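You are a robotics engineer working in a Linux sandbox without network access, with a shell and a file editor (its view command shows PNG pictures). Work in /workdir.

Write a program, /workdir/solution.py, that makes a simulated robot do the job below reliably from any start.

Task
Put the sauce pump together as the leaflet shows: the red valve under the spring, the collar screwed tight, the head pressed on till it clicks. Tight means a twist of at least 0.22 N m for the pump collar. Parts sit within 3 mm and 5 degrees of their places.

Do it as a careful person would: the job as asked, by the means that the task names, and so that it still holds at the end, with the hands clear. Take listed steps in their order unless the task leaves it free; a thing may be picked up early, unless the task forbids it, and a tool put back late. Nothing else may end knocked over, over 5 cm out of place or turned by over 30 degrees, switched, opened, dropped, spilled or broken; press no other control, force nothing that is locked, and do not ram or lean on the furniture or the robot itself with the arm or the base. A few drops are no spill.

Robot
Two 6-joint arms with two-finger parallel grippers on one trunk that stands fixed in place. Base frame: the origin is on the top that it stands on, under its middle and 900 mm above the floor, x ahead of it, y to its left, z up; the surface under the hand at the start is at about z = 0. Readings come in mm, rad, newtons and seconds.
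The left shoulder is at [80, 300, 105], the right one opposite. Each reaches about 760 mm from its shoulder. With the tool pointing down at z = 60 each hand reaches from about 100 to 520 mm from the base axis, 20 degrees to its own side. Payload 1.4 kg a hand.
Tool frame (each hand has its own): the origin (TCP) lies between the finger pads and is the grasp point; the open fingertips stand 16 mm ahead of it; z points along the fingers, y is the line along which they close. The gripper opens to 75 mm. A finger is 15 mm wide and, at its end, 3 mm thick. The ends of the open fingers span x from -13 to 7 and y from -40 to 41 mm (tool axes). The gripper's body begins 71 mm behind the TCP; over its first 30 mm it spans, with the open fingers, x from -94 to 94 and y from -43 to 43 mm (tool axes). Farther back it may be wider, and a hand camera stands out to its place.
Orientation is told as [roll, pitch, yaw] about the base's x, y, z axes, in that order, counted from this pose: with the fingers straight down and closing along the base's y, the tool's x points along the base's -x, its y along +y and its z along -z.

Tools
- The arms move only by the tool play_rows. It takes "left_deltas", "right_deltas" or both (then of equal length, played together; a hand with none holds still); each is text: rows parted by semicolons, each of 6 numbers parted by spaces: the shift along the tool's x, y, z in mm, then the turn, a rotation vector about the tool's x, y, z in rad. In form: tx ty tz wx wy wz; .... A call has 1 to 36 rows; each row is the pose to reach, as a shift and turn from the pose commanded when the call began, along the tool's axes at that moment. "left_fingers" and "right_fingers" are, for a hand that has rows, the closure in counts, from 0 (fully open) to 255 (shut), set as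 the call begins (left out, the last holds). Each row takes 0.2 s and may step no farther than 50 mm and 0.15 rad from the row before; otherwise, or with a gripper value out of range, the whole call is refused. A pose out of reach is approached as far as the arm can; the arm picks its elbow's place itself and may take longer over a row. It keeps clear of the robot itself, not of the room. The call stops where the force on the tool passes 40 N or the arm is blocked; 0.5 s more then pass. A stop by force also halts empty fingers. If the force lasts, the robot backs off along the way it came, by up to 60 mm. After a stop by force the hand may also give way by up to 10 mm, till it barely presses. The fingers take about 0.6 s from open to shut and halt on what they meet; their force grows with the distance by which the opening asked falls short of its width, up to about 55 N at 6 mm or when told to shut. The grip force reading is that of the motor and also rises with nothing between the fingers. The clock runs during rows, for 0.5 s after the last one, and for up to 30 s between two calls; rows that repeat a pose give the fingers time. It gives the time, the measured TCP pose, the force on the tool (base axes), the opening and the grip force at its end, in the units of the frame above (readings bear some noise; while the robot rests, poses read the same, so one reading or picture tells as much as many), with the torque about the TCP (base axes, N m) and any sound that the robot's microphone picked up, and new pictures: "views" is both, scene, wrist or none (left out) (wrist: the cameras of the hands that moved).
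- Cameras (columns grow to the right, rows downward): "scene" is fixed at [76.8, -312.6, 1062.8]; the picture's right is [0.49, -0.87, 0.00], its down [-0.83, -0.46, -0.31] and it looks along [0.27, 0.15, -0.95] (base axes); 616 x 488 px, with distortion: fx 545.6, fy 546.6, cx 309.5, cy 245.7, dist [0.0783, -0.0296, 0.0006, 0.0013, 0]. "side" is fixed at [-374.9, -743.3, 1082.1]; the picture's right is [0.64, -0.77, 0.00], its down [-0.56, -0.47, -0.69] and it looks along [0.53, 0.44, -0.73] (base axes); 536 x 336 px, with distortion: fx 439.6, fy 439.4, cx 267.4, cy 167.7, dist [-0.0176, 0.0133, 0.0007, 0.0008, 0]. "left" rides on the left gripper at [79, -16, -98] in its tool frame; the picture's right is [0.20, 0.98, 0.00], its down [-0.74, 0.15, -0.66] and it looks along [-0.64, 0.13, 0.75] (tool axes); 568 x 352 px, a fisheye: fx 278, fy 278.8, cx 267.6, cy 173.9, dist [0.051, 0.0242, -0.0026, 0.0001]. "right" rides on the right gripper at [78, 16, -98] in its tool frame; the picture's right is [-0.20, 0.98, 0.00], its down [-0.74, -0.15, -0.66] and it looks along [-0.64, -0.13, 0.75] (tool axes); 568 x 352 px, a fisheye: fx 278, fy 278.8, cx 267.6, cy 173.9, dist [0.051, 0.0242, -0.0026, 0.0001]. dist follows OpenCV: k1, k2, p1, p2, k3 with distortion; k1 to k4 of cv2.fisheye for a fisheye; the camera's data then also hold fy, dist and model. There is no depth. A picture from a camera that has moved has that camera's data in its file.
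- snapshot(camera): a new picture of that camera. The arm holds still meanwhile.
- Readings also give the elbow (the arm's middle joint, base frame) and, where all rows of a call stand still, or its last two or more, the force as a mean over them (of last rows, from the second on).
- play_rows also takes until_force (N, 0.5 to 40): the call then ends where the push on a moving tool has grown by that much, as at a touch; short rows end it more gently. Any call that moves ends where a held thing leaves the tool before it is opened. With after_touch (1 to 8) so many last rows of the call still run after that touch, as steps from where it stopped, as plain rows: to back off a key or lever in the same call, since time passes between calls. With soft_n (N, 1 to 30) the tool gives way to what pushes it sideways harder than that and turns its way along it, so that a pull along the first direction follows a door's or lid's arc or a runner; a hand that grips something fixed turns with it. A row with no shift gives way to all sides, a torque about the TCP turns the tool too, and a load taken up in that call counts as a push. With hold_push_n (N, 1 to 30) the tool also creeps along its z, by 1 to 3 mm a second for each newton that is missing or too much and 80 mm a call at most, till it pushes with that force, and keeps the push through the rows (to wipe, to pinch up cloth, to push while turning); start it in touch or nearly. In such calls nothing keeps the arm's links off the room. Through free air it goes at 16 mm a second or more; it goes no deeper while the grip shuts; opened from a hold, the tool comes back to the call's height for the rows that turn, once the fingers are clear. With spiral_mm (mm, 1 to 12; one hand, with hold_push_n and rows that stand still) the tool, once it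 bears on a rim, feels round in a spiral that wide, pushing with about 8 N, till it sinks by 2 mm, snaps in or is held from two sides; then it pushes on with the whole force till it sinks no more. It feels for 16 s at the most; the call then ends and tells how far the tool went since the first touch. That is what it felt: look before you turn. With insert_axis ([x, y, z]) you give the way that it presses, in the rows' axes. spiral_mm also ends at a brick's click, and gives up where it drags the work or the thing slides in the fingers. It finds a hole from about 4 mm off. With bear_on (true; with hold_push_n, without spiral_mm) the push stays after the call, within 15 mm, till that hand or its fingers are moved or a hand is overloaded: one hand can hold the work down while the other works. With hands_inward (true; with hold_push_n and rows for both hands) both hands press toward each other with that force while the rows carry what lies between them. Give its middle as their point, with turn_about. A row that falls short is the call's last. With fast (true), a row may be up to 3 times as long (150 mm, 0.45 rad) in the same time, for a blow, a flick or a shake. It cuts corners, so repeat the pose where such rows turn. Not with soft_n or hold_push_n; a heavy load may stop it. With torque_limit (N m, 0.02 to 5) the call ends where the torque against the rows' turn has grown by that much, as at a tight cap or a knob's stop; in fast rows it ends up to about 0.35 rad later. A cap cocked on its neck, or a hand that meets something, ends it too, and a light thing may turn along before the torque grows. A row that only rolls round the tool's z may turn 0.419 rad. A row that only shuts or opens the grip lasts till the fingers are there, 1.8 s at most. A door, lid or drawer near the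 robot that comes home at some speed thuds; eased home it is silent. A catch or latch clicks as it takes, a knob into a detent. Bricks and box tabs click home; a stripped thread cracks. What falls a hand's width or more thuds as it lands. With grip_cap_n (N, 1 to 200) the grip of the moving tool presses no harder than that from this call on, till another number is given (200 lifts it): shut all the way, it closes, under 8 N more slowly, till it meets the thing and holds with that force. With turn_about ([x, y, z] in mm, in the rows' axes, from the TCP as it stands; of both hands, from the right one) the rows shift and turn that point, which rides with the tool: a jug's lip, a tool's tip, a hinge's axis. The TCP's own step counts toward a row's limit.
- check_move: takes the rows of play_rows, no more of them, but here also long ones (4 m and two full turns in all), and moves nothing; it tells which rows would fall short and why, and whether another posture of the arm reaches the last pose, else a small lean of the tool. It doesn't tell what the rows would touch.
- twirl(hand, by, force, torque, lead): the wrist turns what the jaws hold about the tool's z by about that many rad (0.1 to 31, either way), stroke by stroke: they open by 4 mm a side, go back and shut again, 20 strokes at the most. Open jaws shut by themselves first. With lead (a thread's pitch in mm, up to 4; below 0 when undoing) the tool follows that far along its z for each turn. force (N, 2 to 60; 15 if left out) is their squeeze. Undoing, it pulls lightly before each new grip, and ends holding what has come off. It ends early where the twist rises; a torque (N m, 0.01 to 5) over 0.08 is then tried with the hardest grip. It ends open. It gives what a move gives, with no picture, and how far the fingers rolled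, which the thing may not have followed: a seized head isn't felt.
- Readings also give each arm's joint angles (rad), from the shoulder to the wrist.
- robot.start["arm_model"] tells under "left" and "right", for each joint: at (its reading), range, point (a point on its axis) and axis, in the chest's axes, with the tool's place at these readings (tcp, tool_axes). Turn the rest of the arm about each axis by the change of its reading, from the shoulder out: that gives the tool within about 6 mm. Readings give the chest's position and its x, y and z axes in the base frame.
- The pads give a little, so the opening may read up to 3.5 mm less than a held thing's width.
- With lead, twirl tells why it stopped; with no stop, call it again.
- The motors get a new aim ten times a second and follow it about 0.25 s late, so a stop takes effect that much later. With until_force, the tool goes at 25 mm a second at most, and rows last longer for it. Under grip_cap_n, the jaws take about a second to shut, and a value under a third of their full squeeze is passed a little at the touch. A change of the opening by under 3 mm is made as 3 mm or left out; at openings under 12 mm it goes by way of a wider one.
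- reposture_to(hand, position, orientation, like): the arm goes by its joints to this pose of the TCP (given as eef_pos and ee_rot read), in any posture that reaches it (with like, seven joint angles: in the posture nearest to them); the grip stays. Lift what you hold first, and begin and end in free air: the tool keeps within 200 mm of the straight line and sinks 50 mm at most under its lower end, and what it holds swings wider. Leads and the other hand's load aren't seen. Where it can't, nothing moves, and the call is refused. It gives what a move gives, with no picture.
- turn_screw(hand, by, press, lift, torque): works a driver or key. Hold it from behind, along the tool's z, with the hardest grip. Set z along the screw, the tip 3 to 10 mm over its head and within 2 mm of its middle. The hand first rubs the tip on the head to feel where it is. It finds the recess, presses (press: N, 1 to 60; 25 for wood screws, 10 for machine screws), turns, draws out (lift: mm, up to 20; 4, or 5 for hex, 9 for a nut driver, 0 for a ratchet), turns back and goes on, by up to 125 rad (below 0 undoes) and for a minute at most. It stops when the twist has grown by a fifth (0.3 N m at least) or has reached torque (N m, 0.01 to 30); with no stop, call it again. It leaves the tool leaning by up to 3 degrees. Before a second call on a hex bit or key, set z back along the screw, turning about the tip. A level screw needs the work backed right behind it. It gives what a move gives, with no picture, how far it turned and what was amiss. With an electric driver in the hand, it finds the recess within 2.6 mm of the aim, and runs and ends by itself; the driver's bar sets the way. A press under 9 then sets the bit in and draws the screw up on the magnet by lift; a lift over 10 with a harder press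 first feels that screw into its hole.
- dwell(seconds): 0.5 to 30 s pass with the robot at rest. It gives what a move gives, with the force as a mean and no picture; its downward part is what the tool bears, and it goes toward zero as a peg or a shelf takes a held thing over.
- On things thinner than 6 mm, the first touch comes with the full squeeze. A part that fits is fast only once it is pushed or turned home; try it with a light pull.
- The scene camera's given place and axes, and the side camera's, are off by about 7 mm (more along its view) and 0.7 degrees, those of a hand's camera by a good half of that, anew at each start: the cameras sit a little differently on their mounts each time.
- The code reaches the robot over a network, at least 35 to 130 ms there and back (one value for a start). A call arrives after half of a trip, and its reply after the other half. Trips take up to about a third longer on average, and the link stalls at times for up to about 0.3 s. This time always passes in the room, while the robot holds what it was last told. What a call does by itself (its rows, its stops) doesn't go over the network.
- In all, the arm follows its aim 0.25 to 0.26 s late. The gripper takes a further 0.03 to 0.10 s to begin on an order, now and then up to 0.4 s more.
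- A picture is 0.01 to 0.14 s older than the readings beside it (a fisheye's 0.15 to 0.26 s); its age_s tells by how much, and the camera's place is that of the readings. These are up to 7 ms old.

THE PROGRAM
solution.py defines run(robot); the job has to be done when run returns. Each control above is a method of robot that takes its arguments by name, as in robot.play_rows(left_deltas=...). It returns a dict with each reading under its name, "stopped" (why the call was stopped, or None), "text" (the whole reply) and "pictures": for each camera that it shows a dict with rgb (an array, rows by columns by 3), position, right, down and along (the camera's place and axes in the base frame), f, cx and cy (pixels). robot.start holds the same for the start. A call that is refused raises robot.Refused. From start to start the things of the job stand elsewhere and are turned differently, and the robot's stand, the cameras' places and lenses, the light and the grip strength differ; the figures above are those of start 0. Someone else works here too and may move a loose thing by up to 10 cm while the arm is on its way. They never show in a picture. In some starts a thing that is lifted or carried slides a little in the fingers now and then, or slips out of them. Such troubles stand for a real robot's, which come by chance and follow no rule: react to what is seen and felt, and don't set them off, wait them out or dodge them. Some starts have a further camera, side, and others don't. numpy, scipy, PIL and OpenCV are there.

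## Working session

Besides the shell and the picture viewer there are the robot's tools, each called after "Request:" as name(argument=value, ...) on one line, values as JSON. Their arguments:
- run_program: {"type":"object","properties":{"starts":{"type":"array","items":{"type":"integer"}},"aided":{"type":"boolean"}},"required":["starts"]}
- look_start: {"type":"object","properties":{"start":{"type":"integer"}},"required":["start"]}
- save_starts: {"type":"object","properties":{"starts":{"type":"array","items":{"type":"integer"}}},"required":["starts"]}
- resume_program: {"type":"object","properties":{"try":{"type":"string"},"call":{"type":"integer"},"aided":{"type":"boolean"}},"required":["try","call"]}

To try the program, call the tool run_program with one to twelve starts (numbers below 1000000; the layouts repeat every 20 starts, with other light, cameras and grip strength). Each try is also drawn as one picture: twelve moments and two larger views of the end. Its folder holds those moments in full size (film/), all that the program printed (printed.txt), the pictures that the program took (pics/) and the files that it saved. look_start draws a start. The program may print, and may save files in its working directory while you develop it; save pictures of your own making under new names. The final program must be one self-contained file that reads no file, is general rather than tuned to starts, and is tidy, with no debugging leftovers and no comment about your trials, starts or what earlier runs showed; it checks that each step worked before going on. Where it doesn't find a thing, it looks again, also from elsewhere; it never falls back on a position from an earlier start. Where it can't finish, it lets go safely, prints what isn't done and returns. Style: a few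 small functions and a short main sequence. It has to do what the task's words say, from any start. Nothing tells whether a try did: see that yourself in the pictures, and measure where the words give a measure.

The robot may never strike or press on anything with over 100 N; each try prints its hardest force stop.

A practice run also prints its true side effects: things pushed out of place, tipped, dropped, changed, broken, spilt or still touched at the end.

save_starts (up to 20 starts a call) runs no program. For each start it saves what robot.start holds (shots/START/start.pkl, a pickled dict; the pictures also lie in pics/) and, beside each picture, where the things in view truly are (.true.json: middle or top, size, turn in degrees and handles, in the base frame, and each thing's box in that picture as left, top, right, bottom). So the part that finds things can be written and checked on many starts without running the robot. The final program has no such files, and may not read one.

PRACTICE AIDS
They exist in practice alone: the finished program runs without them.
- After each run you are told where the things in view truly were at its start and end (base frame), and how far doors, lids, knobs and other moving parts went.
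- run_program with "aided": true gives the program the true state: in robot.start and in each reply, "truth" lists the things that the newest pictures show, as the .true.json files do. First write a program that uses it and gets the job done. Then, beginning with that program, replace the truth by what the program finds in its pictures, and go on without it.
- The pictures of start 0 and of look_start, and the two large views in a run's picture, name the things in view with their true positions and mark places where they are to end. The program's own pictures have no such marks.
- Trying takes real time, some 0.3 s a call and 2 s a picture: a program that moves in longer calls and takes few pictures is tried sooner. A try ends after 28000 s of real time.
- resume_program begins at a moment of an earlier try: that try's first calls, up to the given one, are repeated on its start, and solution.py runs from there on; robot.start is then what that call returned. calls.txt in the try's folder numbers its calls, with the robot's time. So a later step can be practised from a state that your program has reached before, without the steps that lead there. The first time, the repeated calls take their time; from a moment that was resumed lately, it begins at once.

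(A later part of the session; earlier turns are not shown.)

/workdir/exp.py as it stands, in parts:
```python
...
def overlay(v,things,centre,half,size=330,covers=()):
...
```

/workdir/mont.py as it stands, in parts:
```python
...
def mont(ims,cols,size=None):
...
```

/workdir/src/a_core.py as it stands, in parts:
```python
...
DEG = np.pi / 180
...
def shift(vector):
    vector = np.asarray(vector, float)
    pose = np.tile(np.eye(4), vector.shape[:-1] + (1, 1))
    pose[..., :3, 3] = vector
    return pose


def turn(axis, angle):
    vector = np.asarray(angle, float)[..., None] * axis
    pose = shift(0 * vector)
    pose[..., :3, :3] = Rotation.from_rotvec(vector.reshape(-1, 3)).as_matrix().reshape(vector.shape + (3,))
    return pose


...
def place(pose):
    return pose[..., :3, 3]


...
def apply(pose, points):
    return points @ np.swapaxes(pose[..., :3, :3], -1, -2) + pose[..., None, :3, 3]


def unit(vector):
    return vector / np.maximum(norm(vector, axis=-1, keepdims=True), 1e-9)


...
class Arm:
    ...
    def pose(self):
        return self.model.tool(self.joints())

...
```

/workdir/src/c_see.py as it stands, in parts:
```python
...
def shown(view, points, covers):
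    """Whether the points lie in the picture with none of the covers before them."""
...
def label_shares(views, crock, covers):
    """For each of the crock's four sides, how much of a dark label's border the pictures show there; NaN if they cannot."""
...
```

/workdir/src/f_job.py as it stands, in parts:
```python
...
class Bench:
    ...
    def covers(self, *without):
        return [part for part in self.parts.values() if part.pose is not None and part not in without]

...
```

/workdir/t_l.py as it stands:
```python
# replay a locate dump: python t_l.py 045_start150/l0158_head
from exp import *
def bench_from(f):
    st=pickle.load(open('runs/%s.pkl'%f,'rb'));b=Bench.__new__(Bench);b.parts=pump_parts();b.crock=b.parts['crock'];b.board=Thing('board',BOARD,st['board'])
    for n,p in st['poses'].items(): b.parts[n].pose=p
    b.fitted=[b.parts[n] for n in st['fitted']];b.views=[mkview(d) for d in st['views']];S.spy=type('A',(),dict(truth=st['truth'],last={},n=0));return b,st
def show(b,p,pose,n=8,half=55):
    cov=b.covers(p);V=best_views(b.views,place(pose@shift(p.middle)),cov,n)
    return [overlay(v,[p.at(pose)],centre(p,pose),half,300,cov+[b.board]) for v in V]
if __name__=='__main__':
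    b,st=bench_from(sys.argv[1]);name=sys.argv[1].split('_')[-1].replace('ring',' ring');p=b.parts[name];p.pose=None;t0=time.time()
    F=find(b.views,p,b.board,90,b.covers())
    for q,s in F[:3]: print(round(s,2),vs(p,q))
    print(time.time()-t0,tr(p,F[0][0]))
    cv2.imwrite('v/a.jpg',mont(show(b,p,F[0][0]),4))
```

Request:
run_program(starts=[360,361,362,363,364,365,366,367,368,369])

```text
start 360: the program ran to its end; ended at 4072 s after 1978 calls; force stops 0; side effects: none; picture: runs/054_start360/film.png
truly, at the start (base frame, mm): sauce crock middle [231.0, -177.0, 62.0], turned 142.0 degrees; crock lid middle [196.0, 52.0, 25.0], turned -110.0 degrees; pump barrel middle [390.0, -32.0, 60.0], turned -131.0 degrees; foot valve middle [451.0, 67.0, 8.0], turned -56.0 degrees; return spring middle [399.0, -411.0, 35.0], turned 125.0 degrees; pump plunger middle [360.0, -295.0, 60.0], turned -90.0 degrees; portion ring middle [378.0, -461.0, 18.0], turned -32.0 degrees; portion ring middle [328.0, -412.0, 18.0], turned -130.0 degrees; pump collar middle [408.0, -189.0, 25.0], turned 128.0 degrees; pump head middle [181.0, -395.0, 24.0], turned -146.0 degrees; cup of grounds middle [320.0, 330.0, 33.0], turned -90.0 degrees; roasted bean jar middle [360.0, 200.0, 50.0], turned -90.0 degrees; print key middle [543.0, -310.0, 79.0], slid to -0.0 (shut 0.0, open 3.0); label printer middle [560.0, -270.0, 51.0], turned -90.0 degrees; pump drying board middle [285.0, -170.0, 14.0], turned -90.0 degrees; label printer cover middle [611.0, -270.0, 91.0], turned to -0.0 degrees (shut 0.0, open 95.0)
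truly, at the end (base frame, mm): sauce crock middle [233.0, -175.0, 62.0], turned 142.0 degrees; crock lid middle [234.0, -175.0, 119.0], turned -128.0 degrees; pump barrel middle [234.0, -175.0, 94.0], turned 173.0 degrees; foot valve middle [234.0, -174.0, 60.0], turned -128.0 degrees; return spring middle [235.0, -175.0, 91.0], turned 176.0 degrees; pump plunger middle [235.0, -174.0, 161.0], turned -118.0 degrees; portion ring middle [234.0, -175.0, 164.0], turned -39.0 degrees; portion ring middle [235.0, -174.0, 152.0], turned -153.0 degrees; pump collar middle [234.0, -175.0, 133.0], turned 25.0 degrees; pump head middle [181.0, -394.0, 24.0], turned -146.0 degrees; teal t-shirt middle [48.0, 584.0, 32.0], its own corners (two of the hem, then the upper outer ends) [[-31.0, 579.0, 1.0], [41.0, 589.0, 1.0], [98.0, 486.0, 1.0], [-7.0, 661.0, 1.0]], the middle of its top edge [132.0, 562.0, 5.0], 20% lying open; bench brush middle [200.0, 520.0, 7.0], turned -82.0 degrees; sample pouch middle [274.0, -666.0, 18.0]; probe thermometer middle [199.0, 293.0, 9.0], turned -100.0 degrees; new lot bean jar middle [370.0, 580.0, 50.0], turned -90.0 degrees; sample pouch middle [270.0, -795.0, 6.0]
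truly, parts that move: print key slides from 0 (shut) to 3 (open) mm: -0 at the start, -0 to -0 on the way, -0 at the end; label printer cover turns from 0 (shut) to 95 (open) degrees: -0 at the start, -0 to -0 on the way, -0 at the end; grinder crank turns from 0 (shut) to 360 (open) degrees: -0 at the start, -0 to -0 on the way, -0 at the end; sealer jaw turns from -24 (shut) to 0 (open) degrees: -24 at the start, -24 to -24 on the way, -24 at the end; sealer timer dial turns from 0 (shut) to 100 (open) degrees: 0 at the start, 0 to 0 on the way, 0 at the end
The lid is in its place.
The barrel is in its place.
The valve is in its place.
The spring is in its place.
The plunger is in its place.
The collar is in its place.
The first ring is in its place.
Looking again, as the second ring is not where it was.
Looking again, as the second ring is not to be seen on the pump.
Looking again, as the fingers did not close on the part as they should.
Looking again, as the second ring is not where it was.
Looking again, as the second ring is not where it was.
Looking again, as the fingers did not close on the part as they should.
Looking again, as the fingers did not close on the part as they should.
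Looking again, as something is in the fingers' way.
Looking again, as the fingers did not close on the part as they should.
Looking again, as the fingers did not close on the part as they should.
Looking again, as the second ring is nowhere to be seen.
Looking again, as the second ring is nowhere to be seen.
Stopping, as the second ring would not go into its place. Not done: second ring, head.

start 361: the program ran to its end; ended at 1642 s after 944 calls; force stops 0; side effects: none; picture: runs/054_start361/film.png
truly, at the start (base frame, mm): sauce crock middle [310.0, -70.0, 62.0], turned -90.0 degrees; crock lid middle [277.0, 113.0, 25.0], turned -86.0 degrees; pump barrel middle [453.0, 190.0, 60.0], turned 104.0 degrees; foot valve middle [323.0, 203.0, 20.0], turned 2.0 degrees; return spring middle [409.0, -47.0, 35.0], turned 174.0 degrees; pump plunger middle [410.0, -195.0, 60.0], turned -90.0 degrees; portion ring middle [213.0, -163.0, 18.0], turned 48.0 degrees; portion ring middle [327.0, -393.0, 12.0], turned -178.0 degrees; pump collar middle [295.0, -227.0, 25.0], turned 14.0 degrees; pump head middle [445.0, -368.0, 24.0], turned 44.0 degrees; roasted bean jar middle [410.0, 300.0, 50.0], turned -90.0 degrees; cup of grounds middle [370.0, 430.0, 33.0], turned -90.0 degrees; print key middle [593.0, -210.0, 79.0], slid to -0.0 (shut 0.0, open 3.0); probe thermometer middle [249.0, 393.0, 9.0], turned -100.0 degrees; sauce pump leaflet middle [603.0, 157.0, 133.0], turned -87.0 degrees; pump drying board middle [335.0, -70.0, 14.0], turned -90.0 degrees
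truly, at the end (base frame, mm): sauce crock middle [312.0, -71.0, 62.0], turned -90.0 degrees; crock lid middle [312.0, -70.0, 119.0], turned -90.0 degrees; pump barrel middle [313.0, -70.0, 94.0], turned 15.0 degrees; foot valve middle [313.0, -70.0, 60.0], turned -85.0 degrees; return spring middle [314.0, -70.0, 91.0], turned -118.0 degrees; pump plunger middle [312.0, -70.0, 161.0], turned -123.0 degrees; portion ring middle [312.0, -71.0, 152.0], turned 77.0 degrees; portion ring middle [312.0, -70.0, 164.0], turned -104.0 degrees; pump collar middle [312.0, -70.0, 133.0], turned -43.0 degrees; pump head middle [288.0, -69.0, 211.0], turned -91.0 degrees; sample pouch middle [320.0, -580.0, 6.0]; probe thermometer middle [249.0, 393.0, 9.0], turned -100.0 degrees; sample pouch middle [320.0, -695.0, 6.0]; cup of grounds middle [370.0, 430.0, 33.0], turned -90.0 degrees
truly, parts that move: print key slides from 0 (shut) to 3 (open) mm: -0 at the start, -0 to -0 on the way, -0 at the end; label printer cover turns from 0 (shut) to 95 (open) degrees: -0 at the start, -0 to -0 on the way, -0 at the end; sealer jaw turns from -24 (shut) to 0 (open) degrees: -24 at the start, -24 to -24 on the way, -24 at the end; grinder crank turns from 0 (shut) to 360 (open) degrees: -0 at the start, -0 to -0 on the way, -0 at the end; sealer timer dial turns from 0 (shut) to 100 (open) degrees: 0 at the start, 0 to 0 on the way, 0 at the end
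Looking again, as the lid slipped out of the fingers.
The lid is in its place.
The barrel is in its place.
The valve is in its place.
The spring is in its place.
The plunger is in its place.
The collar is in its place.
The first ring is in its place.
The second ring is in its place.
The head is in its place.
The pump is together.

start 362: the program ran to its end; ended at 1558 s after 898 calls; force stops 0; side effects: none; picture: runs/054_start362/film.png
truly, at the start (base frame, mm): sauce crock middle [236.0, 4.0, 62.0], turned -17.0 degrees; crock lid middle [217.0, 285.0, 25.0], turned -119.0 degrees; pump barrel middle [343.0, 290.0, 60.0], turned 28.0 degrees; foot valve middle [413.0, 249.0, 20.0], turned 77.0 degrees; return spring middle [433.0, -102.0, 35.0], turned -26.0 degrees; pump plunger middle [387.0, -110.0, 60.0], turned -90.0 degrees; portion ring middle [344.0, -66.0, 18.0], turned 148.0 degrees; portion ring middle [456.0, 117.0, 12.0], turned -89.0 degrees; pump collar middle [223.0, -131.0, 25.0], turned 99.0 degrees; pump head middle [415.0, -4.0, 24.0], turned -142.0 degrees; roasted bean jar middle [410.0, 400.0, 50.0], turned -90.0 degrees; sauce pump leaflet middle [605.0, 282.0, 133.0], turned -87.0 degrees; sample pouch middle [320.0, -480.0, 6.0]; cup of grounds middle [370.0, 530.0, 33.0], turned -90.0 degrees; sealer jaw middle [640.0, -401.0, 160.0], turned to -24.0 degrees (shut -24.0, open 0.0); print key middle [593.0, -110.0, 79.0], slid to -0.0 (shut 0.0, open 3.0)
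truly, at the end (base frame, mm): sauce crock middle [237.0, 6.0, 62.0], turned -18.0 degrees; crock lid middle [238.0, 5.0, 119.0], turned -108.0 degrees; pump barrel middle [237.0, 5.0, 94.0], turned -66.0 degrees; foot valve middle [237.0, 5.0, 60.0], turned -27.0 degrees; return spring middle [238.0, 5.0, 91.0], turned -75.0 degrees; pump plunger middle [237.0, 6.0, 161.0], turned -125.0 degrees; portion ring middle [237.0, 5.0, 152.0], turned 104.0 degrees; portion ring middle [237.0, 5.0, 164.0], turned -45.0 degrees; pump collar middle [238.0, 5.0, 133.0], turned 1.0 degrees; pump head middle [230.0, -17.0, 211.0], turned -18.0 degrees; teal t-shirt middle [98.0, 784.0, 32.0], its own corners (two of the hem, then the upper outer ends) [[19.0, 779.0, 1.0], [91.0, 789.0, 1.0], [148.0, 686.0, 1.0], [43.0, 861.0, 1.0]], the middle of its top edge [182.0, 762.0, 5.0], 20% lying open; probe thermometer middle [249.0, 493.0, 9.0], turned -100.0 degrees; bench brush middle [250.0, 720.0, 7.0], turned -82.0 degrees; sample pouch middle [320.0, -595.0, 6.0]; sample pouch middle [320.0, -480.0, 6.0]; cup of grounds middle [370.0, 530.0, 33.0], turned -90.0 degrees
truly, parts that move: sealer jaw turns from -24 (shut) to 0 (open) degrees: -24 at the start, -24 to -24 on the way, -24 at the end; print key slides from 0 (shut) to 3 (open) mm: -0 at the start, -0 to -0 on the way, -0 at the end; label printer cover turns from 0 (shut) to 95 (open) degrees: -0 at the start, -0 to -0 on the way, -0 at the end; sealer timer dial turns from 0 (shut) to 100 (open) degrees: 0 at the start, 0 to 0 on the way, 0 at the end
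The lid is in its place.
The barrel is in its place.
The valve is in its place.
The spring is in its place.
The plunger is in its place.
The collar is in its place.
The first ring is in its place.
The second ring is in its place.
The head is in its place.
The pump is together.

start 363: the program ran to its end; ended at 1670 s after 931 calls; force stops 0; side effects: none; picture: runs/054_start363/film.png
truly, at the start (base frame, mm): sauce crock middle [343.0, -122.0, 62.0], turned -19.0 degrees; crock lid middle [272.0, 42.0, 25.0], turned -8.0 degrees; pump barrel middle [311.0, 169.0, 60.0], turned 29.0 degrees; foot valve middle [432.0, 126.0, 20.0], turned -26.0 degrees; return spring middle [490.0, -329.0, 9.0], turned -91.0 degrees; pump plunger middle [410.0, -245.0, 60.0], turned -90.0 degrees; portion ring middle [214.0, -335.0, 18.0], turned -76.0 degrees; portion ring middle [436.0, -412.0, 18.0], turned 86.0 degrees; pump collar middle [210.0, -222.0, 25.0], turned -177.0 degrees; pump head middle [300.0, -365.0, 24.0], turned -92.0 degrees; roasted bean jar middle [410.0, 250.0, 50.0], turned -90.0 degrees; cup of grounds middle [370.0, 380.0, 33.0], turned -90.0 degrees; print key middle [593.0, -260.0, 79.0], slid to -0.0 (shut 0.0, open 3.0); probe thermometer middle [249.0, 343.0, 9.0], turned -100.0 degrees; pump drying board middle [335.0, -120.0, 14.0], turned -90.0 degrees; label printer middle [610.0, -220.0, 51.0], turned -90.0 degrees
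truly, at the end (base frame, mm): sauce crock middle [345.0, -122.0, 62.0], turned -19.0 degrees; crock lid middle [345.0, -121.0, 119.0], turned -19.0 degrees; pump barrel middle [345.0, -121.0, 94.0], turned -19.0 degrees; foot valve middle [345.0, -121.0, 60.0], turned -47.0 degrees; return spring middle [346.0, -121.0, 91.0], turned -76.0 degrees; pump plunger middle [345.0, -121.0, 161.0], turned -126.0 degrees; portion ring middle [345.0, -121.0, 152.0], turned 25.0 degrees; portion ring middle [346.0, -121.0, 164.0], turned -158.0 degrees; pump collar middle [345.0, -121.0, 133.0], turned -174.0 degrees; pump head middle [338.0, -143.0, 212.0], turned -18.0 degrees; teal t-shirt middle [98.0, 634.0, 32.0], its own corners (two of the hem, then the upper outer ends) [[19.0, 629.0, 1.0], [91.0, 639.0, 1.0], [148.0, 536.0, 1.0], [43.0, 711.0, 1.0]], the middle of its top edge [182.0, 612.0, 5.0], 20% lying open; bench brush middle [250.0, 570.0, 7.0], turned -82.0 degrees; probe thermometer middle [249.0, 343.0, 9.0], turned -100.0 degrees; sample pouch middle [320.0, -630.0, 6.0]; sample pouch middle [320.0, -745.0, 6.0]; cup of grounds middle [370.0, 380.0, 33.0], turned -90.0 degrees
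truly, parts that move: print key slides from 0 (shut) to 3 (open) mm: -0 at the start, -0 to -0 on the way, -0 at the end; label printer cover turns from 0 (shut) to 95 (open) degrees: -0 at the start, -0 to -0 on the way, -0 at the end; sealer jaw turns from -24 (shut) to 0 (open) degrees: -24 at the start, -24 to -24 on the way, -24 at the end; grinder crank turns from 0 (shut) to 360 (open) degrees: -0 at the start, -0 to -0 on the way, -0 at the end
The lid is in its place.
The barrel is in its place.
The valve is in its place.
Looking again, as something is in the fingers' way.
The spring is in its place.
The plunger is in its place.
The collar is in its place.
The first ring is in its place.
The second ring is in its place.
The head is in its place.
The pump is together.

start 364: the program ran to its end; ended at 1692 s after 892 calls; force stops 0; side effects: none; picture: runs/054_start364/film.png
truly, at the start (base frame, mm): sauce crock middle [274.0, -208.0, 62.0], turned -117.0 degrees; crock lid middle [236.0, 59.0, 25.0], turned 16.0 degrees; pump barrel middle [499.0, 118.0, 33.0], turned -104.0 degrees; foot valve middle [345.0, -25.0, 20.0], turned 112.0 degrees; return spring middle [432.0, -296.0, 35.0], turned 152.0 degrees; pump plunger middle [405.0, -256.0, 60.0], turned -89.0 degrees; portion ring middle [394.0, -433.0, 18.0], turned 128.0 degrees; portion ring middle [418.0, -217.0, 18.0], turned -79.0 degrees; pump collar middle [424.0, -71.0, 25.0], turned 60.0 degrees; pump head middle [283.0, -368.0, 24.0], turned -173.0 degrees; roasted bean jar middle [410.0, 250.0, 50.0], turned -90.0 degrees; cup of grounds middle [370.0, 380.0, 33.0], turned -90.0 degrees; print key middle [593.0, -260.0, 79.0], slid to -0.0 (shut 0.0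, open 3.0); probe thermometer middle [249.0, 343.0, 9.0], turned -100.0 degrees; pump drying board middle [328.0, -132.0, 14.0], turned -89.0 degrees; label printer middle [610.0, -220.0, 51.0], turned -90.0 degrees
truly, at the end (base frame, mm): sauce crock middle [277.0, -208.0, 62.0], turned -117.0 degrees; crock lid middle [277.0, -207.0, 119.0], turned -27.0 degrees; pump barrel middle [278.0, -207.0, 94.0], turned 151.0 degrees; foot valve middle [278.0, -207.0, 60.0], turned 116.0 degrees; return spring middle [278.0, -207.0, 91.0], turned 111.0 degrees; pump plunger middle [277.0, -207.0, 161.0], turned -134.0 degrees; portion ring middle [277.0, -207.0, 152.0], turned 101.0 degrees; portion ring middle [277.0, -207.0, 164.0], turned -151.0 degrees; pump collar middle [277.0, -207.0, 133.0], turned 33.0 degrees; pump head middle [255.0, -196.0, 212.0], turned -117.0 degrees; teal t-shirt middle [98.0, 634.0, 32.0], its own corners (two of the hem, then the upper outer ends) [[19.0, 629.0, 1.0], [91.0, 639.0, 1.0], [148.0, 536.0, 1.0], [43.0, 711.0, 1.0]], the middle of its top edge [182.0, 612.0, 5.0], 20% lying open; bench brush middle [250.0, 570.0, 7.0], turned -82.0 degrees; probe thermometer middle [249.0, 343.0, 9.0], turned -100.0 degrees; sample pouch middle [320.0, -630.0, 6.0]; sample pouch middle [320.0, -745.0, 6.0]; cup of grounds middle [370.0, 380.0, 33.0], turned -90.0 degrees
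truly, parts that move: print key slides from 0 (shut) to 3 (open) mm: -0 at the start, -0 to -0 on the way, -0 at the end; label printer cover turns from 0 (shut) to 95 (open) degrees: -0 at the start, -0 to -0 on the way, -0 at the end; sealer jaw turns from -24 (shut) to 0 (open) degrees: -24 at the start, -24 to -24 on the way, -24 at the end; grinder crank turns from 0 (shut) to 360 (open) degrees: -0 at the start, -0 to -0 on the way, -0 at the end; sealer timer dial turns from 0 (shut) to 100 (open) degrees: 0 at the start, 0 to 0 on the way, 0 at the end
The lid is in its place.
The barrel is in its place.
The valve is in its place.
The spring is in its place.
The plunger is in its place.
The collar is in its place.
The first ring is in its place.
The second ring is in its place.
The head is in its place.
The pump is together.

start 365: the program ran to its end; ended at 1831 s after 1026 calls; force stops 0; side effects: none; picture: runs/054_start365/film.png
truly, at the start (base frame, mm): sauce crock middle [351.0, -259.0, 62.0], turned 98.0 degrees; crock lid middle [260.0, -6.0, 25.0], turned 177.0 degrees; pump barrel middle [421.0, 13.0, 60.0], turned 70.0 degrees; foot valve middle [404.0, -157.0, 20.0], turned 112.0 degrees; return spring middle [387.0, -417.0, 35.0], turned 109.0 degrees; pump plunger middle [406.0, -350.0, 60.0], turned -92.0 degrees; portion ring middle [202.0, -389.0, 18.0], turned -78.0 degrees; portion ring middle [407.0, -522.0, 18.0], turned 159.0 degrees; pump collar middle [229.0, -332.0, 25.0], turned -103.0 degrees; pump head middle [469.0, -348.0, 22.0], turned -24.0 degrees; roasted bean jar middle [410.0, 150.0, 50.0], turned -90.0 degrees; cup of grounds middle [370.0, 280.0, 33.0], turned -90.0 degrees; probe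 thermometer middle [249.0, 243.0, 9.0], turned -100.0 degrees; sample pouch middle [320.0, -730.0, 6.0]; grinder crank middle [570.0, 451.0, 159.0], turned to -0.0 degrees (shut 0.0, open 360.0); bench brush middle [250.0, 470.0, 7.0], turned -82.0 degrees
truly, at the end (base frame, mm): sauce crock middle [353.0, -258.0, 62.0], turned 98.0 degrees; crock lid middle [353.0, -258.0, 119.0], turned 98.0 degrees; pump barrel middle [354.0, -258.0, 94.0], turned 64.0 degrees; foot valve middle [354.0, -258.0, 60.0], turned -174.0 degrees; return spring middle [355.0, -258.0, 91.0], turned 136.0 degrees; pump plunger middle [353.0, -258.0, 161.0], turned -127.0 degrees; portion ring middle [353.0, -258.0, 152.0], turned 39.0 degrees; portion ring middle [353.0, -258.0, 164.0], turned -88.0 degrees; pump collar middle [353.0, -258.0, 133.0], turned -29.0 degrees; pump head middle [377.0, -255.0, 214.0], turned 98.0 degrees; teal t-shirt middle [98.0, 534.0, 32.0], its own corners (two of the hem, then the upper outer ends) [[19.0, 529.0, 1.0], [91.0, 539.0, 1.0], [148.0, 436.0, 1.0], [43.0, 611.0, 1.0]], the middle of its top edge [182.0, 512.0, 5.0], 20% lying open; bench brush middle [250.0, 470.0, 7.0], turned -82.0 degrees; probe thermometer middle [249.0, 243.0, 9.0], turned -100.0 degrees; sample pouch middle [320.0, -730.0, 6.0]; new lot bean jar middle [420.0, 530.0, 50.0], turned -90.0 degrees; cup of grounds middle [370.0, 280.0, 33.0], turned -90.0 degrees
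truly, parts that move: grinder crank turns from 0 (shut) to 360 (open) degrees: -0 at the start, -0 to -0 on the way, -0 at the end; print key slides from 0 (shut) to 3 (open) mm: -0 at the start, -0 to -0 on the way, -0 at the end; label printer cover turns from 0 (shut) to 95 (open) degrees: -0 at the start, -0 to -0 on the way, -0 at the end; sealer jaw turns from -24 (shut) to 0 (open) degrees: -24 at the start, -24 to -24 on the way, -24 at the end
Looking again, as the lid is not where it was.
Looking again, as the lid slipped out of the fingers.
The lid is in its place.
Looking again, as the barrel slipped out of the fingers.
The barrel is in its place.
The valve is in its place.
The spring is in its place.
The plunger is in its place.
The collar is in its place.
The first ring is in its place.
The second ring is in its place.
The head is in its place.
The pump is together.

start 366: the program ran to its end; ended at 1592 s after 922 calls; force stops 1, the hardest at 40 N; side effects: none; picture: runs/054_start366/film.png
truly, at the start (base frame, mm): sauce crock middle [395.0, -165.0, 62.0], turned 13.0 degrees; crock lid middle [288.0, -9.0, 25.0], turned 91.0 degrees; pump barrel middle [386.0, -1.0, 60.0], turned -67.0 degrees; foot valve middle [451.0, -43.0, 20.0], turned 90.0 degrees; return spring middle [243.0, -307.0, 35.0], turned 166.0 degrees; pump plunger middle [410.0, -295.0, 60.0], turned -90.0 degrees; portion ring middle [457.0, -352.0, 18.0], turned -88.0 degrees; portion ring middle [235.0, -369.0, 18.0], turned 18.0 degrees; pump collar middle [300.0, -355.0, 25.0], turned 33.0 degrees; pump head middle [305.0, -457.0, 24.0], turned 10.0 degrees; cup of grounds middle [370.0, 330.0, 33.0], turned -90.0 degrees; roasted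 bean jar middle [410.0, 200.0, 50.0], turned -90.0 degrees; pump drying board middle [335.0, -170.0, 14.0], turned -90.0 degrees; probe thermometer middle [249.0, 293.0, 9.0], turned -100.0 degrees; print key middle [593.0, -310.0, 79.0], slid to -0.0 (shut 0.0, open 3.0); label printer middle [610.0, -270.0, 51.0], turned -90.0 degrees
truly, at the end (base frame, mm): sauce crock middle [397.0, -164.0, 62.0], turned 13.0 degrees; crock lid middle [397.0, -164.0, 119.0], turned 103.0 degrees; pump barrel middle [398.0, -164.0, 94.0], turned -100.0 degrees; foot valve middle [398.0, -164.0, 60.0], turned 132.0 degrees; return spring middle [399.0, -164.0, 91.0], turned -108.0 degrees; pump plunger middle [397.0, -165.0, 161.0], turned -121.0 degrees; portion ring middle [398.0, -164.0, 164.0], turned -120.0 degrees; portion ring middle [398.0, -164.0, 152.0], turned 41.0 degrees; pump collar middle [397.0, -164.0, 133.0], turned 4.0 degrees; pump head middle [403.0, -188.0, 214.0], turned 14.0 degrees; teal t-shirt middle [98.0, 584.0, 32.0], its own corners (two of the hem, then the upper outer ends) [[19.0, 579.0, 1.0], [91.0, 589.0, 1.0], [148.0, 486.0, 1.0], [43.0, 661.0, 1.0]], the middle of its top edge [182.0, 562.0, 5.0], 20% lying open; bench brush middle [250.0, 520.0, 7.0], turned -82.0 degrees; sample pouch middle [320.0, -680.0, 6.0]; probe thermometer middle [249.0, 293.0, 9.0], turned -100.0 degrees; new lot bean jar middle [420.0, 580.0, 50.0], turned -90.0 degrees; sample pouch middle [320.0, -795.0, 6.0]
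truly, parts that move: print key slides from 0 (shut) to 3 (open) mm: -0 at the start, -0 to -0 on the way, -0 at the end; label printer cover turns from 0 (shut) to 95 (open) degrees: -0 at the start, -0 to -0 on the way, -0 at the end; grinder crank turns from 0 (shut) to 360 (open) degrees: -0 at the start, -0 to -0 on the way, -0 at the end; sealer jaw turns from -24 (shut) to 0 (open) degrees: -24 at the start, -24 to -24 on the way, -24 at the end
Looking again, as the lid slipped out of the fingers.
The lid is in its place.
The barrel is in its place.
The valve is in its place.
The spring is in its place.
The plunger is in its place.
The collar is in its place.
Looking again, as the first ring slipped out of the fingers.
The first ring is in its place.
The second ring is in its place.
The head is in its place.
The pump is together.

start 367: the program ran to its end; ended at 1616 s after 1012 calls; force stops 0; side effects: none; picture: runs/054_start367/film.png
truly, at the start (base frame, mm): sauce crock middle [323.0, 20.0, 62.0], turned -90.0 degrees; crock lid middle [251.0, 263.0, 25.0], turned 145.0 degrees; pump barrel middle [463.0, 196.0, 60.0], turned -16.0 degrees; foot valve middle [334.0, 129.0, 20.0], turned -157.0 degrees; return spring middle [473.0, -107.0, 35.0], turned -180.0 degrees; pump plunger middle [423.0, -105.0, 60.0], turned -90.0 degrees; portion ring middle [426.0, 66.0, 18.0], turned 39.0 degrees; portion ring middle [336.0, -233.0, 18.0], turned 171.0 degrees; pump collar middle [209.0, -90.0, 22.0], turned 98.0 degrees; pump head middle [254.0, -199.0, 24.0], turned -95.0 degrees; roasted bean jar middle [410.0, 400.0, 50.0], turned -90.0 degrees; sauce pump leaflet middle [610.0, 231.0, 133.0], turned -90.0 degrees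; sample pouch middle [320.0, -480.0, 6.0]; cup of grounds middle [370.0, 530.0, 33.0], turned -90.0 degrees; sealer jaw middle [640.0, -401.0, 160.0], turned to -24.0 degrees (shut -24.0, open 0.0); print key middle [593.0, -110.0, 79.0], slid to -0.0 (shut 0.0, open 3.0)
truly, at the end (base frame, mm): sauce crock middle [325.0, 20.0, 62.0], turned -90.0 degrees; crock lid middle [325.0, 20.0, 119.0], turned 180.0 degrees; pump barrel middle [326.0, 20.0, 94.0], turned -90.0 degrees; foot valve middle [326.0, 20.0, 60.0], turned -126.0 degrees; return spring middle [326.0, 20.0, 91.0], turned 136.0 degrees; pump plunger middle [326.0, 20.0, 161.0], turned -135.0 degrees; portion ring middle [325.0, 20.0, 152.0], turned 71.0 degrees; portion ring middle [326.0, 20.0, 164.0], turned 124.0 degrees; pump collar middle [325.0, 20.0, 133.0], turned -14.0 degrees; pump head middle [301.0, 20.0, 212.0], turned -91.0 degrees; probe thermometer middle [249.0, 493.0, 9.0], turned -100.0 degrees; teal t-shirt middle [98.0, 784.0, 32.0], its own corners (two of the hem, then the upper outer ends) [[19.0, 779.0, 1.0], [91.0, 789.0, 1.0], [148.0, 686.0, 1.0], [43.0, 861.0, 1.0]], the middle of its top edge [182.0, 762.0, 5.0], 20% lying open; bench brush middle [250.0, 720.0, 7.0], turned -82.0 degrees; sample pouch middle [320.0, -595.0, 6.0]; cup of grounds middle [370.0, 530.0, 33.0], turned -90.0 degrees; sample pouch middle [320.0, -480.0, 6.0]
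truly, parts that move: sealer jaw turns from -24 (shut) to 0 (open) degrees: -24 at the start, -24 to -24 on the way, -24 at the end; print key slides from 0 (shut) to 3 (open) mm: -0 at the start, -0 to -0 on the way, -0 at the end; sealer timer dial turns from 0 (shut) to 100 (open) degrees: 0 at the start, 0 to 0 on the way, 0 at the end; label printer cover turns from 0 (shut) to 95 (open) degrees: -0 at the start, -0 to -0 on the way, -0 at the end; grinder crank turns from 0 (shut) to 360 (open) degrees: -0 at the start, -0 to -0 on the way, -0 at the end
The lid is in its place.
The barrel is in its place.
The valve is in its place.
The spring is in its place.
The plunger is in its place.
The collar is in its place.
The first ring is in its place.
The second ring is in its place.
Looking again, as the head is not where it was.
The head is in its place.
The pump is together.

start 368: the program ran to its end; ended at 4249 s after 2100 calls; force stops 0; side effects: none; picture: runs/054_start368/film.png
truly, at the start (base frame, mm): sauce crock middle [318.0, -240.0, 62.0], turned 165.0 degrees; crock lid middle [240.0, 18.0, 25.0], turned 147.0 degrees; pump barrel middle [515.0, -235.0, 16.0], turned -111.0 degrees; foot valve middle [382.0, -143.0, 20.0], turned 10.0 degrees; return spring middle [245.0, -358.0, 35.0], turned 2.0 degrees; pump plunger middle [410.0, -345.0, 60.0], turned -90.0 degrees; portion ring middle [419.0, -279.0, 18.0], turned -107.0 degrees; portion ring middle [482.0, -516.0, 12.0], turned -82.0 degrees; pump collar middle [361.0, -490.0, 25.0], turned -154.0 degrees; pump head middle [285.0, -461.0, 24.0], turned -172.0 degrees; roasted bean jar middle [410.0, 150.0, 50.0], turned -90.0 degrees; cup of grounds middle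 [370.0, 280.0, 33.0], turned -90.0 degrees; probe thermometer middle [249.0, 243.0, 9.0], turned -100.0 degrees; sample pouch middle [320.0, -730.0, 6.0]; grinder crank middle [570.0, 451.0, 159.0], turned to -0.0 degrees (shut 0.0, open 360.0); bench brush middle [250.0, 470.0, 7.0], turned -82.0 degrees
truly, at the end (base frame, mm): sauce crock middle [321.0, -240.0, 62.0], turned 165.0 degrees; crock lid middle [322.0, -239.0, 119.0], turned 75.0 degrees; pump barrel middle [322.0, -239.0, 94.0], turned 46.0 degrees; foot valve middle [322.0, -239.0, 60.0], turned 169.0 degrees; return spring middle [323.0, -240.0, 91.0], turned -16.0 degrees; pump plunger middle [322.0, -239.0, 161.0], turned -151.0 degrees; portion ring middle [322.0, -239.0, 152.0], turned 110.0 degrees; portion ring middle [322.0, -239.0, 164.0], turned -131.0 degrees; pump collar middle [322.0, -239.0, 133.0], turned 172.0 degrees; pump head middle [328.0, -216.0, 213.0], turned 165.0 degrees; teal t-shirt middle [98.0, 534.0, 32.0], its own corners (two of the hem, then the upper outer ends) [[19.0, 529.0, 1.0], [91.0, 539.0, 1.0], [148.0, 436.0, 1.0], [43.0, 611.0, 1.0]], the middle of its top edge [182.0, 512.0, 5.0], 20% lying open; bench brush middle [250.0, 470.0, 7.0], turned -82.0 degrees; sample pouch middle [320.0, -730.0, 6.0]; probe thermometer middle [249.0, 243.0, 9.0], turned -100.0 degrees
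truly, parts that move: grinder crank turns from 0 (shut) to 360 (open) degrees: -0 at the start, -0 to -0 on the way, -0 at the end; print key slides from 0 (shut) to 3 (open) mm: -0 at the start, -0 to -0 on the way, -0 at the end; label printer cover turns from 0 (shut) to 95 (open) degrees: -0 at the start, -0 to -0 on the way, -0 at the end; sealer jaw turns from -24 (shut) to 0 (open) degrees: -24 at the start, -24 to -24 on the way, -24 at the end
The lid is in its place.
Looking again, as the barrel slipped out of the fingers.
Looking again, as the fingers did not close on the part as they should.
Looking again, as the fingers did not close on the part as they should.
Looking again, as the fingers did not close on the part as they should.
Looking again, as the barrel is not in the fingers as it should be.
Looking again, as the barrel does not go in.
Looking again, as the barrel is not in the fingers as it should be.
The barrel is in its place.
Looking again, as the valve is not where it was.
Looking again, as the valve slipped out of the fingers.
The valve is in its place.
The spring is in its place.
The plunger is in its place.
Looking again, as the collar slipped out of the fingers.
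The collar is in its place.
The first ring is in its place.
Looking again, as something is in the fingers' way.
The second ring is in its place.
The head is in its place.
The pump is together.

start 369: the program ran to its end; ended at 1846 s after 1065 calls; force stops 0; side effects: none; picture: runs/054_start369/film.png
truly, at the start (base frame, mm): sauce crock middle [279.0, -126.0, 62.0], turned 98.0 degrees; crock lid middle [210.0, 187.0, 25.0], turned 94.0 degrees; pump barrel middle [500.0, 1.0, 44.0], turned -59.0 degrees; foot valve middle [459.0, 87.0, 20.0], turned 144.0 degrees; return spring middle [428.0, -90.0, 35.0], turned 1.0 degrees; pump plunger middle [410.0, -190.0, 60.0], turned -90.0 degrees; portion ring middle [394.0, -237.0, 18.0], turned 63.0 degrees; portion ring middle [483.0, -261.0, 12.0], turned 87.0 degrees; pump collar middle [456.0, -342.0, 25.0], turned 58.0 degrees; pump head middle [218.0, -276.0, 24.0], turned -146.0 degrees; roasted bean jar middle [410.0, 300.0, 50.0], turned -90.0 degrees; cup of grounds middle [370.0, 430.0, 33.0], turned -90.0 degrees; print key middle [593.0, -210.0, 79.0], slid to -0.0 (shut 0.0, open 3.0); probe thermometer middle [249.0, 393.0, 9.0], turned -100.0 degrees; sauce pump leaflet middle [615.0, 162.0, 133.0], turned -93.0 degrees; pump drying board middle [335.0, -66.0, 14.0], turned -90.0 degrees
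truly, at the end (base frame, mm): sauce crock middle [282.0, -128.0, 62.0], turned 98.0 degrees; crock lid middle [281.0, -128.0, 119.0], turned 8.0 degrees; pump barrel middle [282.0, -128.0, 94.0], turned -89.0 degrees; foot valve middle [282.0, -128.0, 60.0], turned 64.0 degrees; return spring middle [281.0, -128.0, 91.0], turned 15.0 degrees; pump plunger middle [281.0, -129.0, 161.0], turned -129.0 degrees; portion ring middle [282.0, -128.0, 152.0], turned -5.0 degrees; portion ring middle [282.0, -128.0, 164.0], turned 81.0 degrees; pump collar middle [281.0, -128.0, 133.0], turned 59.0 degrees; pump head middle [305.0, -126.0, 213.0], turned 97.0 degrees; teal t-shirt middle [98.0, 684.0, 32.0], its own corners (two of the hem, then the upper outer ends) [[19.0, 679.0, 1.0], [91.0, 689.0, 1.0], [148.0, 586.0, 1.0], [43.0, 761.0, 1.0]], the middle of its top edge [182.0, 662.0, 5.0], 20% lying open; bench brush middle [250.0, 620.0, 7.0], turned -82.0 degrees; probe thermometer middle [249.0, 393.0, 9.0], turned -100.0 degrees; sample pouch middle [320.0, -580.0, 6.0]; sample pouch middle [320.0, -695.0, 6.0]; cup of grounds middle [370.0, 430.0, 33.0], turned -90.0 degrees
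truly, parts that move: print key slides from 0 (shut) to 3 (open) mm: -0 at the start, -0 to -0 on the way, -0 at the end; label printer cover turns from 0 (shut) to 95 (open) degrees: -0 at the start, -0 to -0 on the way, -0 at the end; sealer jaw turns from -24 (shut) to 0 (open) degrees: -24 at the start, -24 to -24 on the way, -24 at the end; grinder crank turns from 0 (shut) to 360 (open) degrees: -0 at the start, -0 to -0 on the way, -0 at the end; sealer timer dial turns from 0 (shut) to 100 (open) degrees: 0 at the start, 0 to 0 on the way, 0 at the end
The lid is in its place.
The barrel is in its place.
The valve is in its place.
The spring is in its place.
The plunger is in its place.
The collar is in its place.
The first ring is in its place.
The second ring is in its place.
The head is in its place.
The pump is together.
```

```bash
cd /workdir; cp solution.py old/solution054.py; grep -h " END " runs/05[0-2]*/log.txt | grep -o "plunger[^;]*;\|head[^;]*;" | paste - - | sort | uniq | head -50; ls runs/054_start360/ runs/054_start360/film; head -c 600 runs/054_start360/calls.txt
```

```text
plunger [  0.   0. 102.] t0 dy130;	head [ -0.  -0. 189.] t3 dy-90;
plunger [  0.   0. 104.] t0 dy-135;	head [  0.  -1. 190.] t2 dy1;
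plunger [  1.   0. 102.] t0 dy-33;	head [  0.   0. 187.] t3 dy0;
plunger [  1.   0. 102.] t0 dy174;	head [  1.   0. 190.] t3 dy2;
plunger [  1.  -1. 102.] t0 dy132;	head [  0.  -2. 189.] t2 dy1;
plunger [  1.  -1. 102.] t0 dy134;	head [  1.  -1. 189.] t3 dy-1;
plunger [ -1.   1. 102.] t0 dy-47;	head [  0.   1. 189.] t1 dy0;
plunger [ -1.  -1. 102.] t0 dy-78;	head [ -2.  -1. 188.] t2 dy1;
plunger [131. -48.   0.] t0 dy28;	plunger [131. -48.   0.] t0 dy28;
plunger [161. -66.   0.] t0 dy-175;	head [ 182. -172.    0.] t0 dy-51;
plunger [165. -66.   0.] t0 dy-175;	head [ 186. -172.    0.] t0 dy-51;
plunger [165. -70.   0.] t0 dy-175;	head [ 186. -176.    0.] t0 dy-51;
plunger [166. -56.   0.] t0 dy-178;	head [ 187. -161.    0.] t0 dy-54;
plunger [167. -71.   0.] t0 dy-174;	head [ 188. -177.    0.] t0 dy-50;
plunger [168. -61.   0.] t0 dy-178;	head [ 189. -167.    0.] t0 dy-54;
plunger [185. -44.   0.] t0 dy-160;	head [ 205. -150.    0.] t0 dy-36;
runs/054_start360/:
calls.txt
film
film.png
pics
printed.txt
solution.py

runs/054_start360/film:
00_0s.png
01_98s.png
02_250s.png
03_608s.png
04_1030s.png
05_1401s.png
06_1977s.png
07_2357s.png
08_2807s.png
09_3230s.png
10_3658s.png
11_4072s.png
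1 3.3 s play_rows
2 6.7 s play_rows
3 9.8 s play_rows
4 13.0 s play_rows
5 13.0 s snapshot
6 17.4 s play_rows
7 17.5 s snapshot
8 20.3 s play_rows
9 20.3 s snapshot
10 22.9 s play_rows
11 22.9 s snapshot
12 25.7 s play_rows
13 25.7 s snapshot
14 29.1 s play_rows
15 29.2 s snapshot
16 31.7 s play_rows
17 31.8 s snapshot
18 37.0 s play_rows
19 37.1 s snapshot
20 42.4 s play_rows
21 42.5 s snapshot
22 46.3 s play_rows
23 49.8 s play_rows
24 54.2 s play_rows
25 54.2 s snapshot
26 57.0 s play_rows
27 57.0 s snapshot
28 59.6 s play_rows
29 59.8 s snapshot
30 62.6 s play_rows
31 62.6 s snapshot
32 66
```

View /workdir/runs/054_start360/film.png

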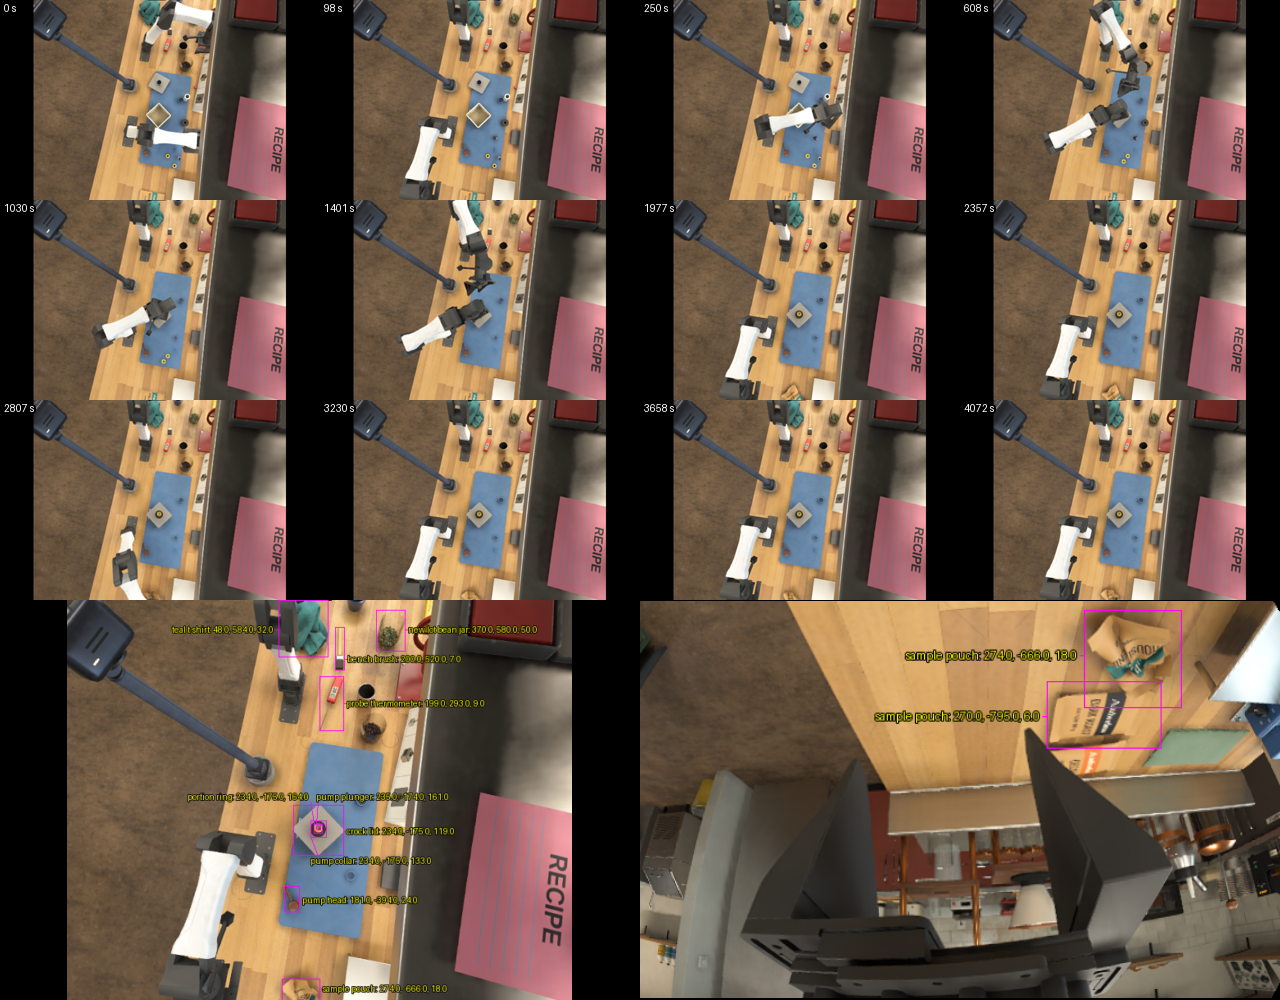

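```bash
cd /workdir && grep -n "shares\|label\|SPOUT\|END" runs/052_start245/log.txt | cut -c1-200; awk '$2>1250 && $2<1600 && $4=="snapshot"' runs/054_start360/calls.txt | tr '\n' ';' | sed 's/ s snapshot//g'; ls runs/054_start360/pics | grep png | wc -l;  ls runs/054_start360/pics | grep png | tail -3; grep -c snapshot runs/054_start360/calls.txt; grep -h "shares" runs/04[5-9]*/log.txt runs/05*/log.txt | sed 's/.*shares//' | tr '\n' ' ' | sed 's/\. / /g; s/\.\]/]/g; s/  */ /g'
```

```text
21:  84  shares [ 1.  0.  0. nan]
22:  84 label [ 350. -259.   63.] t0 y8 err [-0.7  0.5  0.9] T t0 y98
311: 990    SPOUT 0.67/0.64 y-0.0 TRUE [ -0.  -0. 189.] t3 dy-90 L [ 0.  0. 94.] t0 dy0 down [61, 66]
315:1001 END lid [ 0.  0. 94.] t0 dy0; barrel [ 1.  0. 34.] t0 dy-37; valve [ 1.  0. 40.] t0 dy93; spring [ 1. -1. 56.] t0 dy-27; plunger [  0.   0. 102.] t0 dy130; collar [  0.   0. 108.] t0 dy-131; 
317:1009 END lid [ 0.  0. 94.] t0 dy0; barrel [ 1.  0. 34.] t0 dy-37; valve [ 1.  0. 40.] t0 dy93; spring [ 1. -1. 56.] t0 dy-27; plunger [  0.   0. 102.] t0 dy130; collar [  0.   0. 108.] t0 dy-131; 
720 1273.2;725 1288.4;728 1294.8;739 1318.2;740 1318.3;743 1321.8;744 1321.9;747 1325.5;748 1325.5;773 1364.6;774 1364.7;778 1369.6;779 1369.6;782 1373.2;783 1373.2;794 1398.9;795 1399.0;799 1403.9;800 1404.0;802 1406.3;803 1406.4;824 1441.7;825 1441.8;829 1446.7;830 1446.7;832 1449.1;833 1449.2;849 1479.8;850 1479.9;854 1484.9;855 1485.0;857 1487.3;858 1487.4;872 1509.8;873 1509.9;881 1520.7;882 1520.8;894 1548.8;898 1556.7;901 1560.2;907 1574.8;910 1580.1;914 1591.4;917 1594.2;435
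988_right.png
992_right.png
996_right.png
431
 [nan 0 0 9] [0 9 0 0] [nan 0 0 8] [0 0 9 0] [0 9 0 0] [6 0 0 0] [ 9 0 nan nan] [0 0 8 0] [0 0 9 0] [7 0 0 0] [nan 0 7 0] [0 0 9 0] [nan 0 0 0] [5 0 0 0] [nan 9 0 0] [2 0 8 0] [0 0 8 0] [0 0 0 8] [7 0 0 0] [nan 0 0 9] [ 0 9 0 nan] [nan 0 0 8] [nan 0 8 0] [nan 7 0 0] [1 0 0 0] [5 0 0 0] [0 0 9 0] [nan 0 nan nan] [ 9 0 0 nan] [0 0 9 0] [0 0 9 0] [7 0 0 0] [0 7 0 0] [0 0 9 0] [0 9 0 0] [nan 0 0 0] [4 0 0 0] [6 0 0 0] [ 9 0 nan nan] [nan 9 0 0] [0 0 9 0] [ 6 0 nan 0] [0 0 0 9] [nan 0 0 9] [ 9 0 nan nan] [nan 0 nan 0] [0 0 9 0] [nan 0 nan nan] [ 9 0 0 nan] [0 0 8 0] [nan 0 9 0] [0 0 9 0] [0 7 0 0] [nan 0 nan nan] [ 9 0 0 nan] [nan 0 nan 0] [9 0 0 0] [nan 0 nan nan] [10 0 0 nan] [nan 0 0 0] [nan 0 0 0] [nan 0 nan nan] [ 9 0 0 nan] [nan 0 nan 0] [9 0 0 0] [nan 0 0 0] [nan 0 0 0] [nan 0 nan 0] [9 0 0 0] [nan 0 0 nan] [9 0 0 0] [nan 0 0 0] [ 0 nan 0 6] [nan 0 0 0] [ 9 0 nan 0] [nan 0 0 0] [ 9 0 nan 0] [nan 0 0 0] [nan 0 9 0] [ 1 0 0 nan] [nan 0 0 9] [nan 0 8 0] [3 0 0 0] [6 0 0 0] [0 0 7 0] [ 6 0 nan nan] [nan 0 0 0] [ 0 nan 0 5] [nan 0 0 0] 
```

```bash
cd /workdir && ls runs/052_start245/*.pkl | head -3; cat > v.py <<'EOF'
from t_l import *
f=sorted(glob.glob('runs/052_start245/b0*_lid.pkl'))[0][5:-4]
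b,st=bench_from(f);c=b.crock;I=[]
print(len(b.views))
for side in c.pose@turn(Z,np.array([90])*DEG):
    for v in b.views:
        d=unit(place(v.pose)-place(side@shift(53*Z)))@side[:3,0]
        if d>0.15 and shown(v,apply(side,np.array([[57,0,53.]])),[])[0]:
            sh=label_shares([v],c,b.covers(c));print(v.camera,round(d,2),norm(place(v.pose)-place(c.pose)).round(),sh.round(2))
            I.append(overlay(v,[c],place(side@shift([55,0,53])),80,260))
cv2.imwrite('v/a.jpg',mont(I,5))
EOF
python v.py
```

```text
runs/052_start245/b0084_lid.pkl
runs/052_start245/b0130_insert.pkl
runs/052_start245/b0194_barrel.pkl
28
right 0.31 235.0 [ nan 0.15  nan  nan]
```

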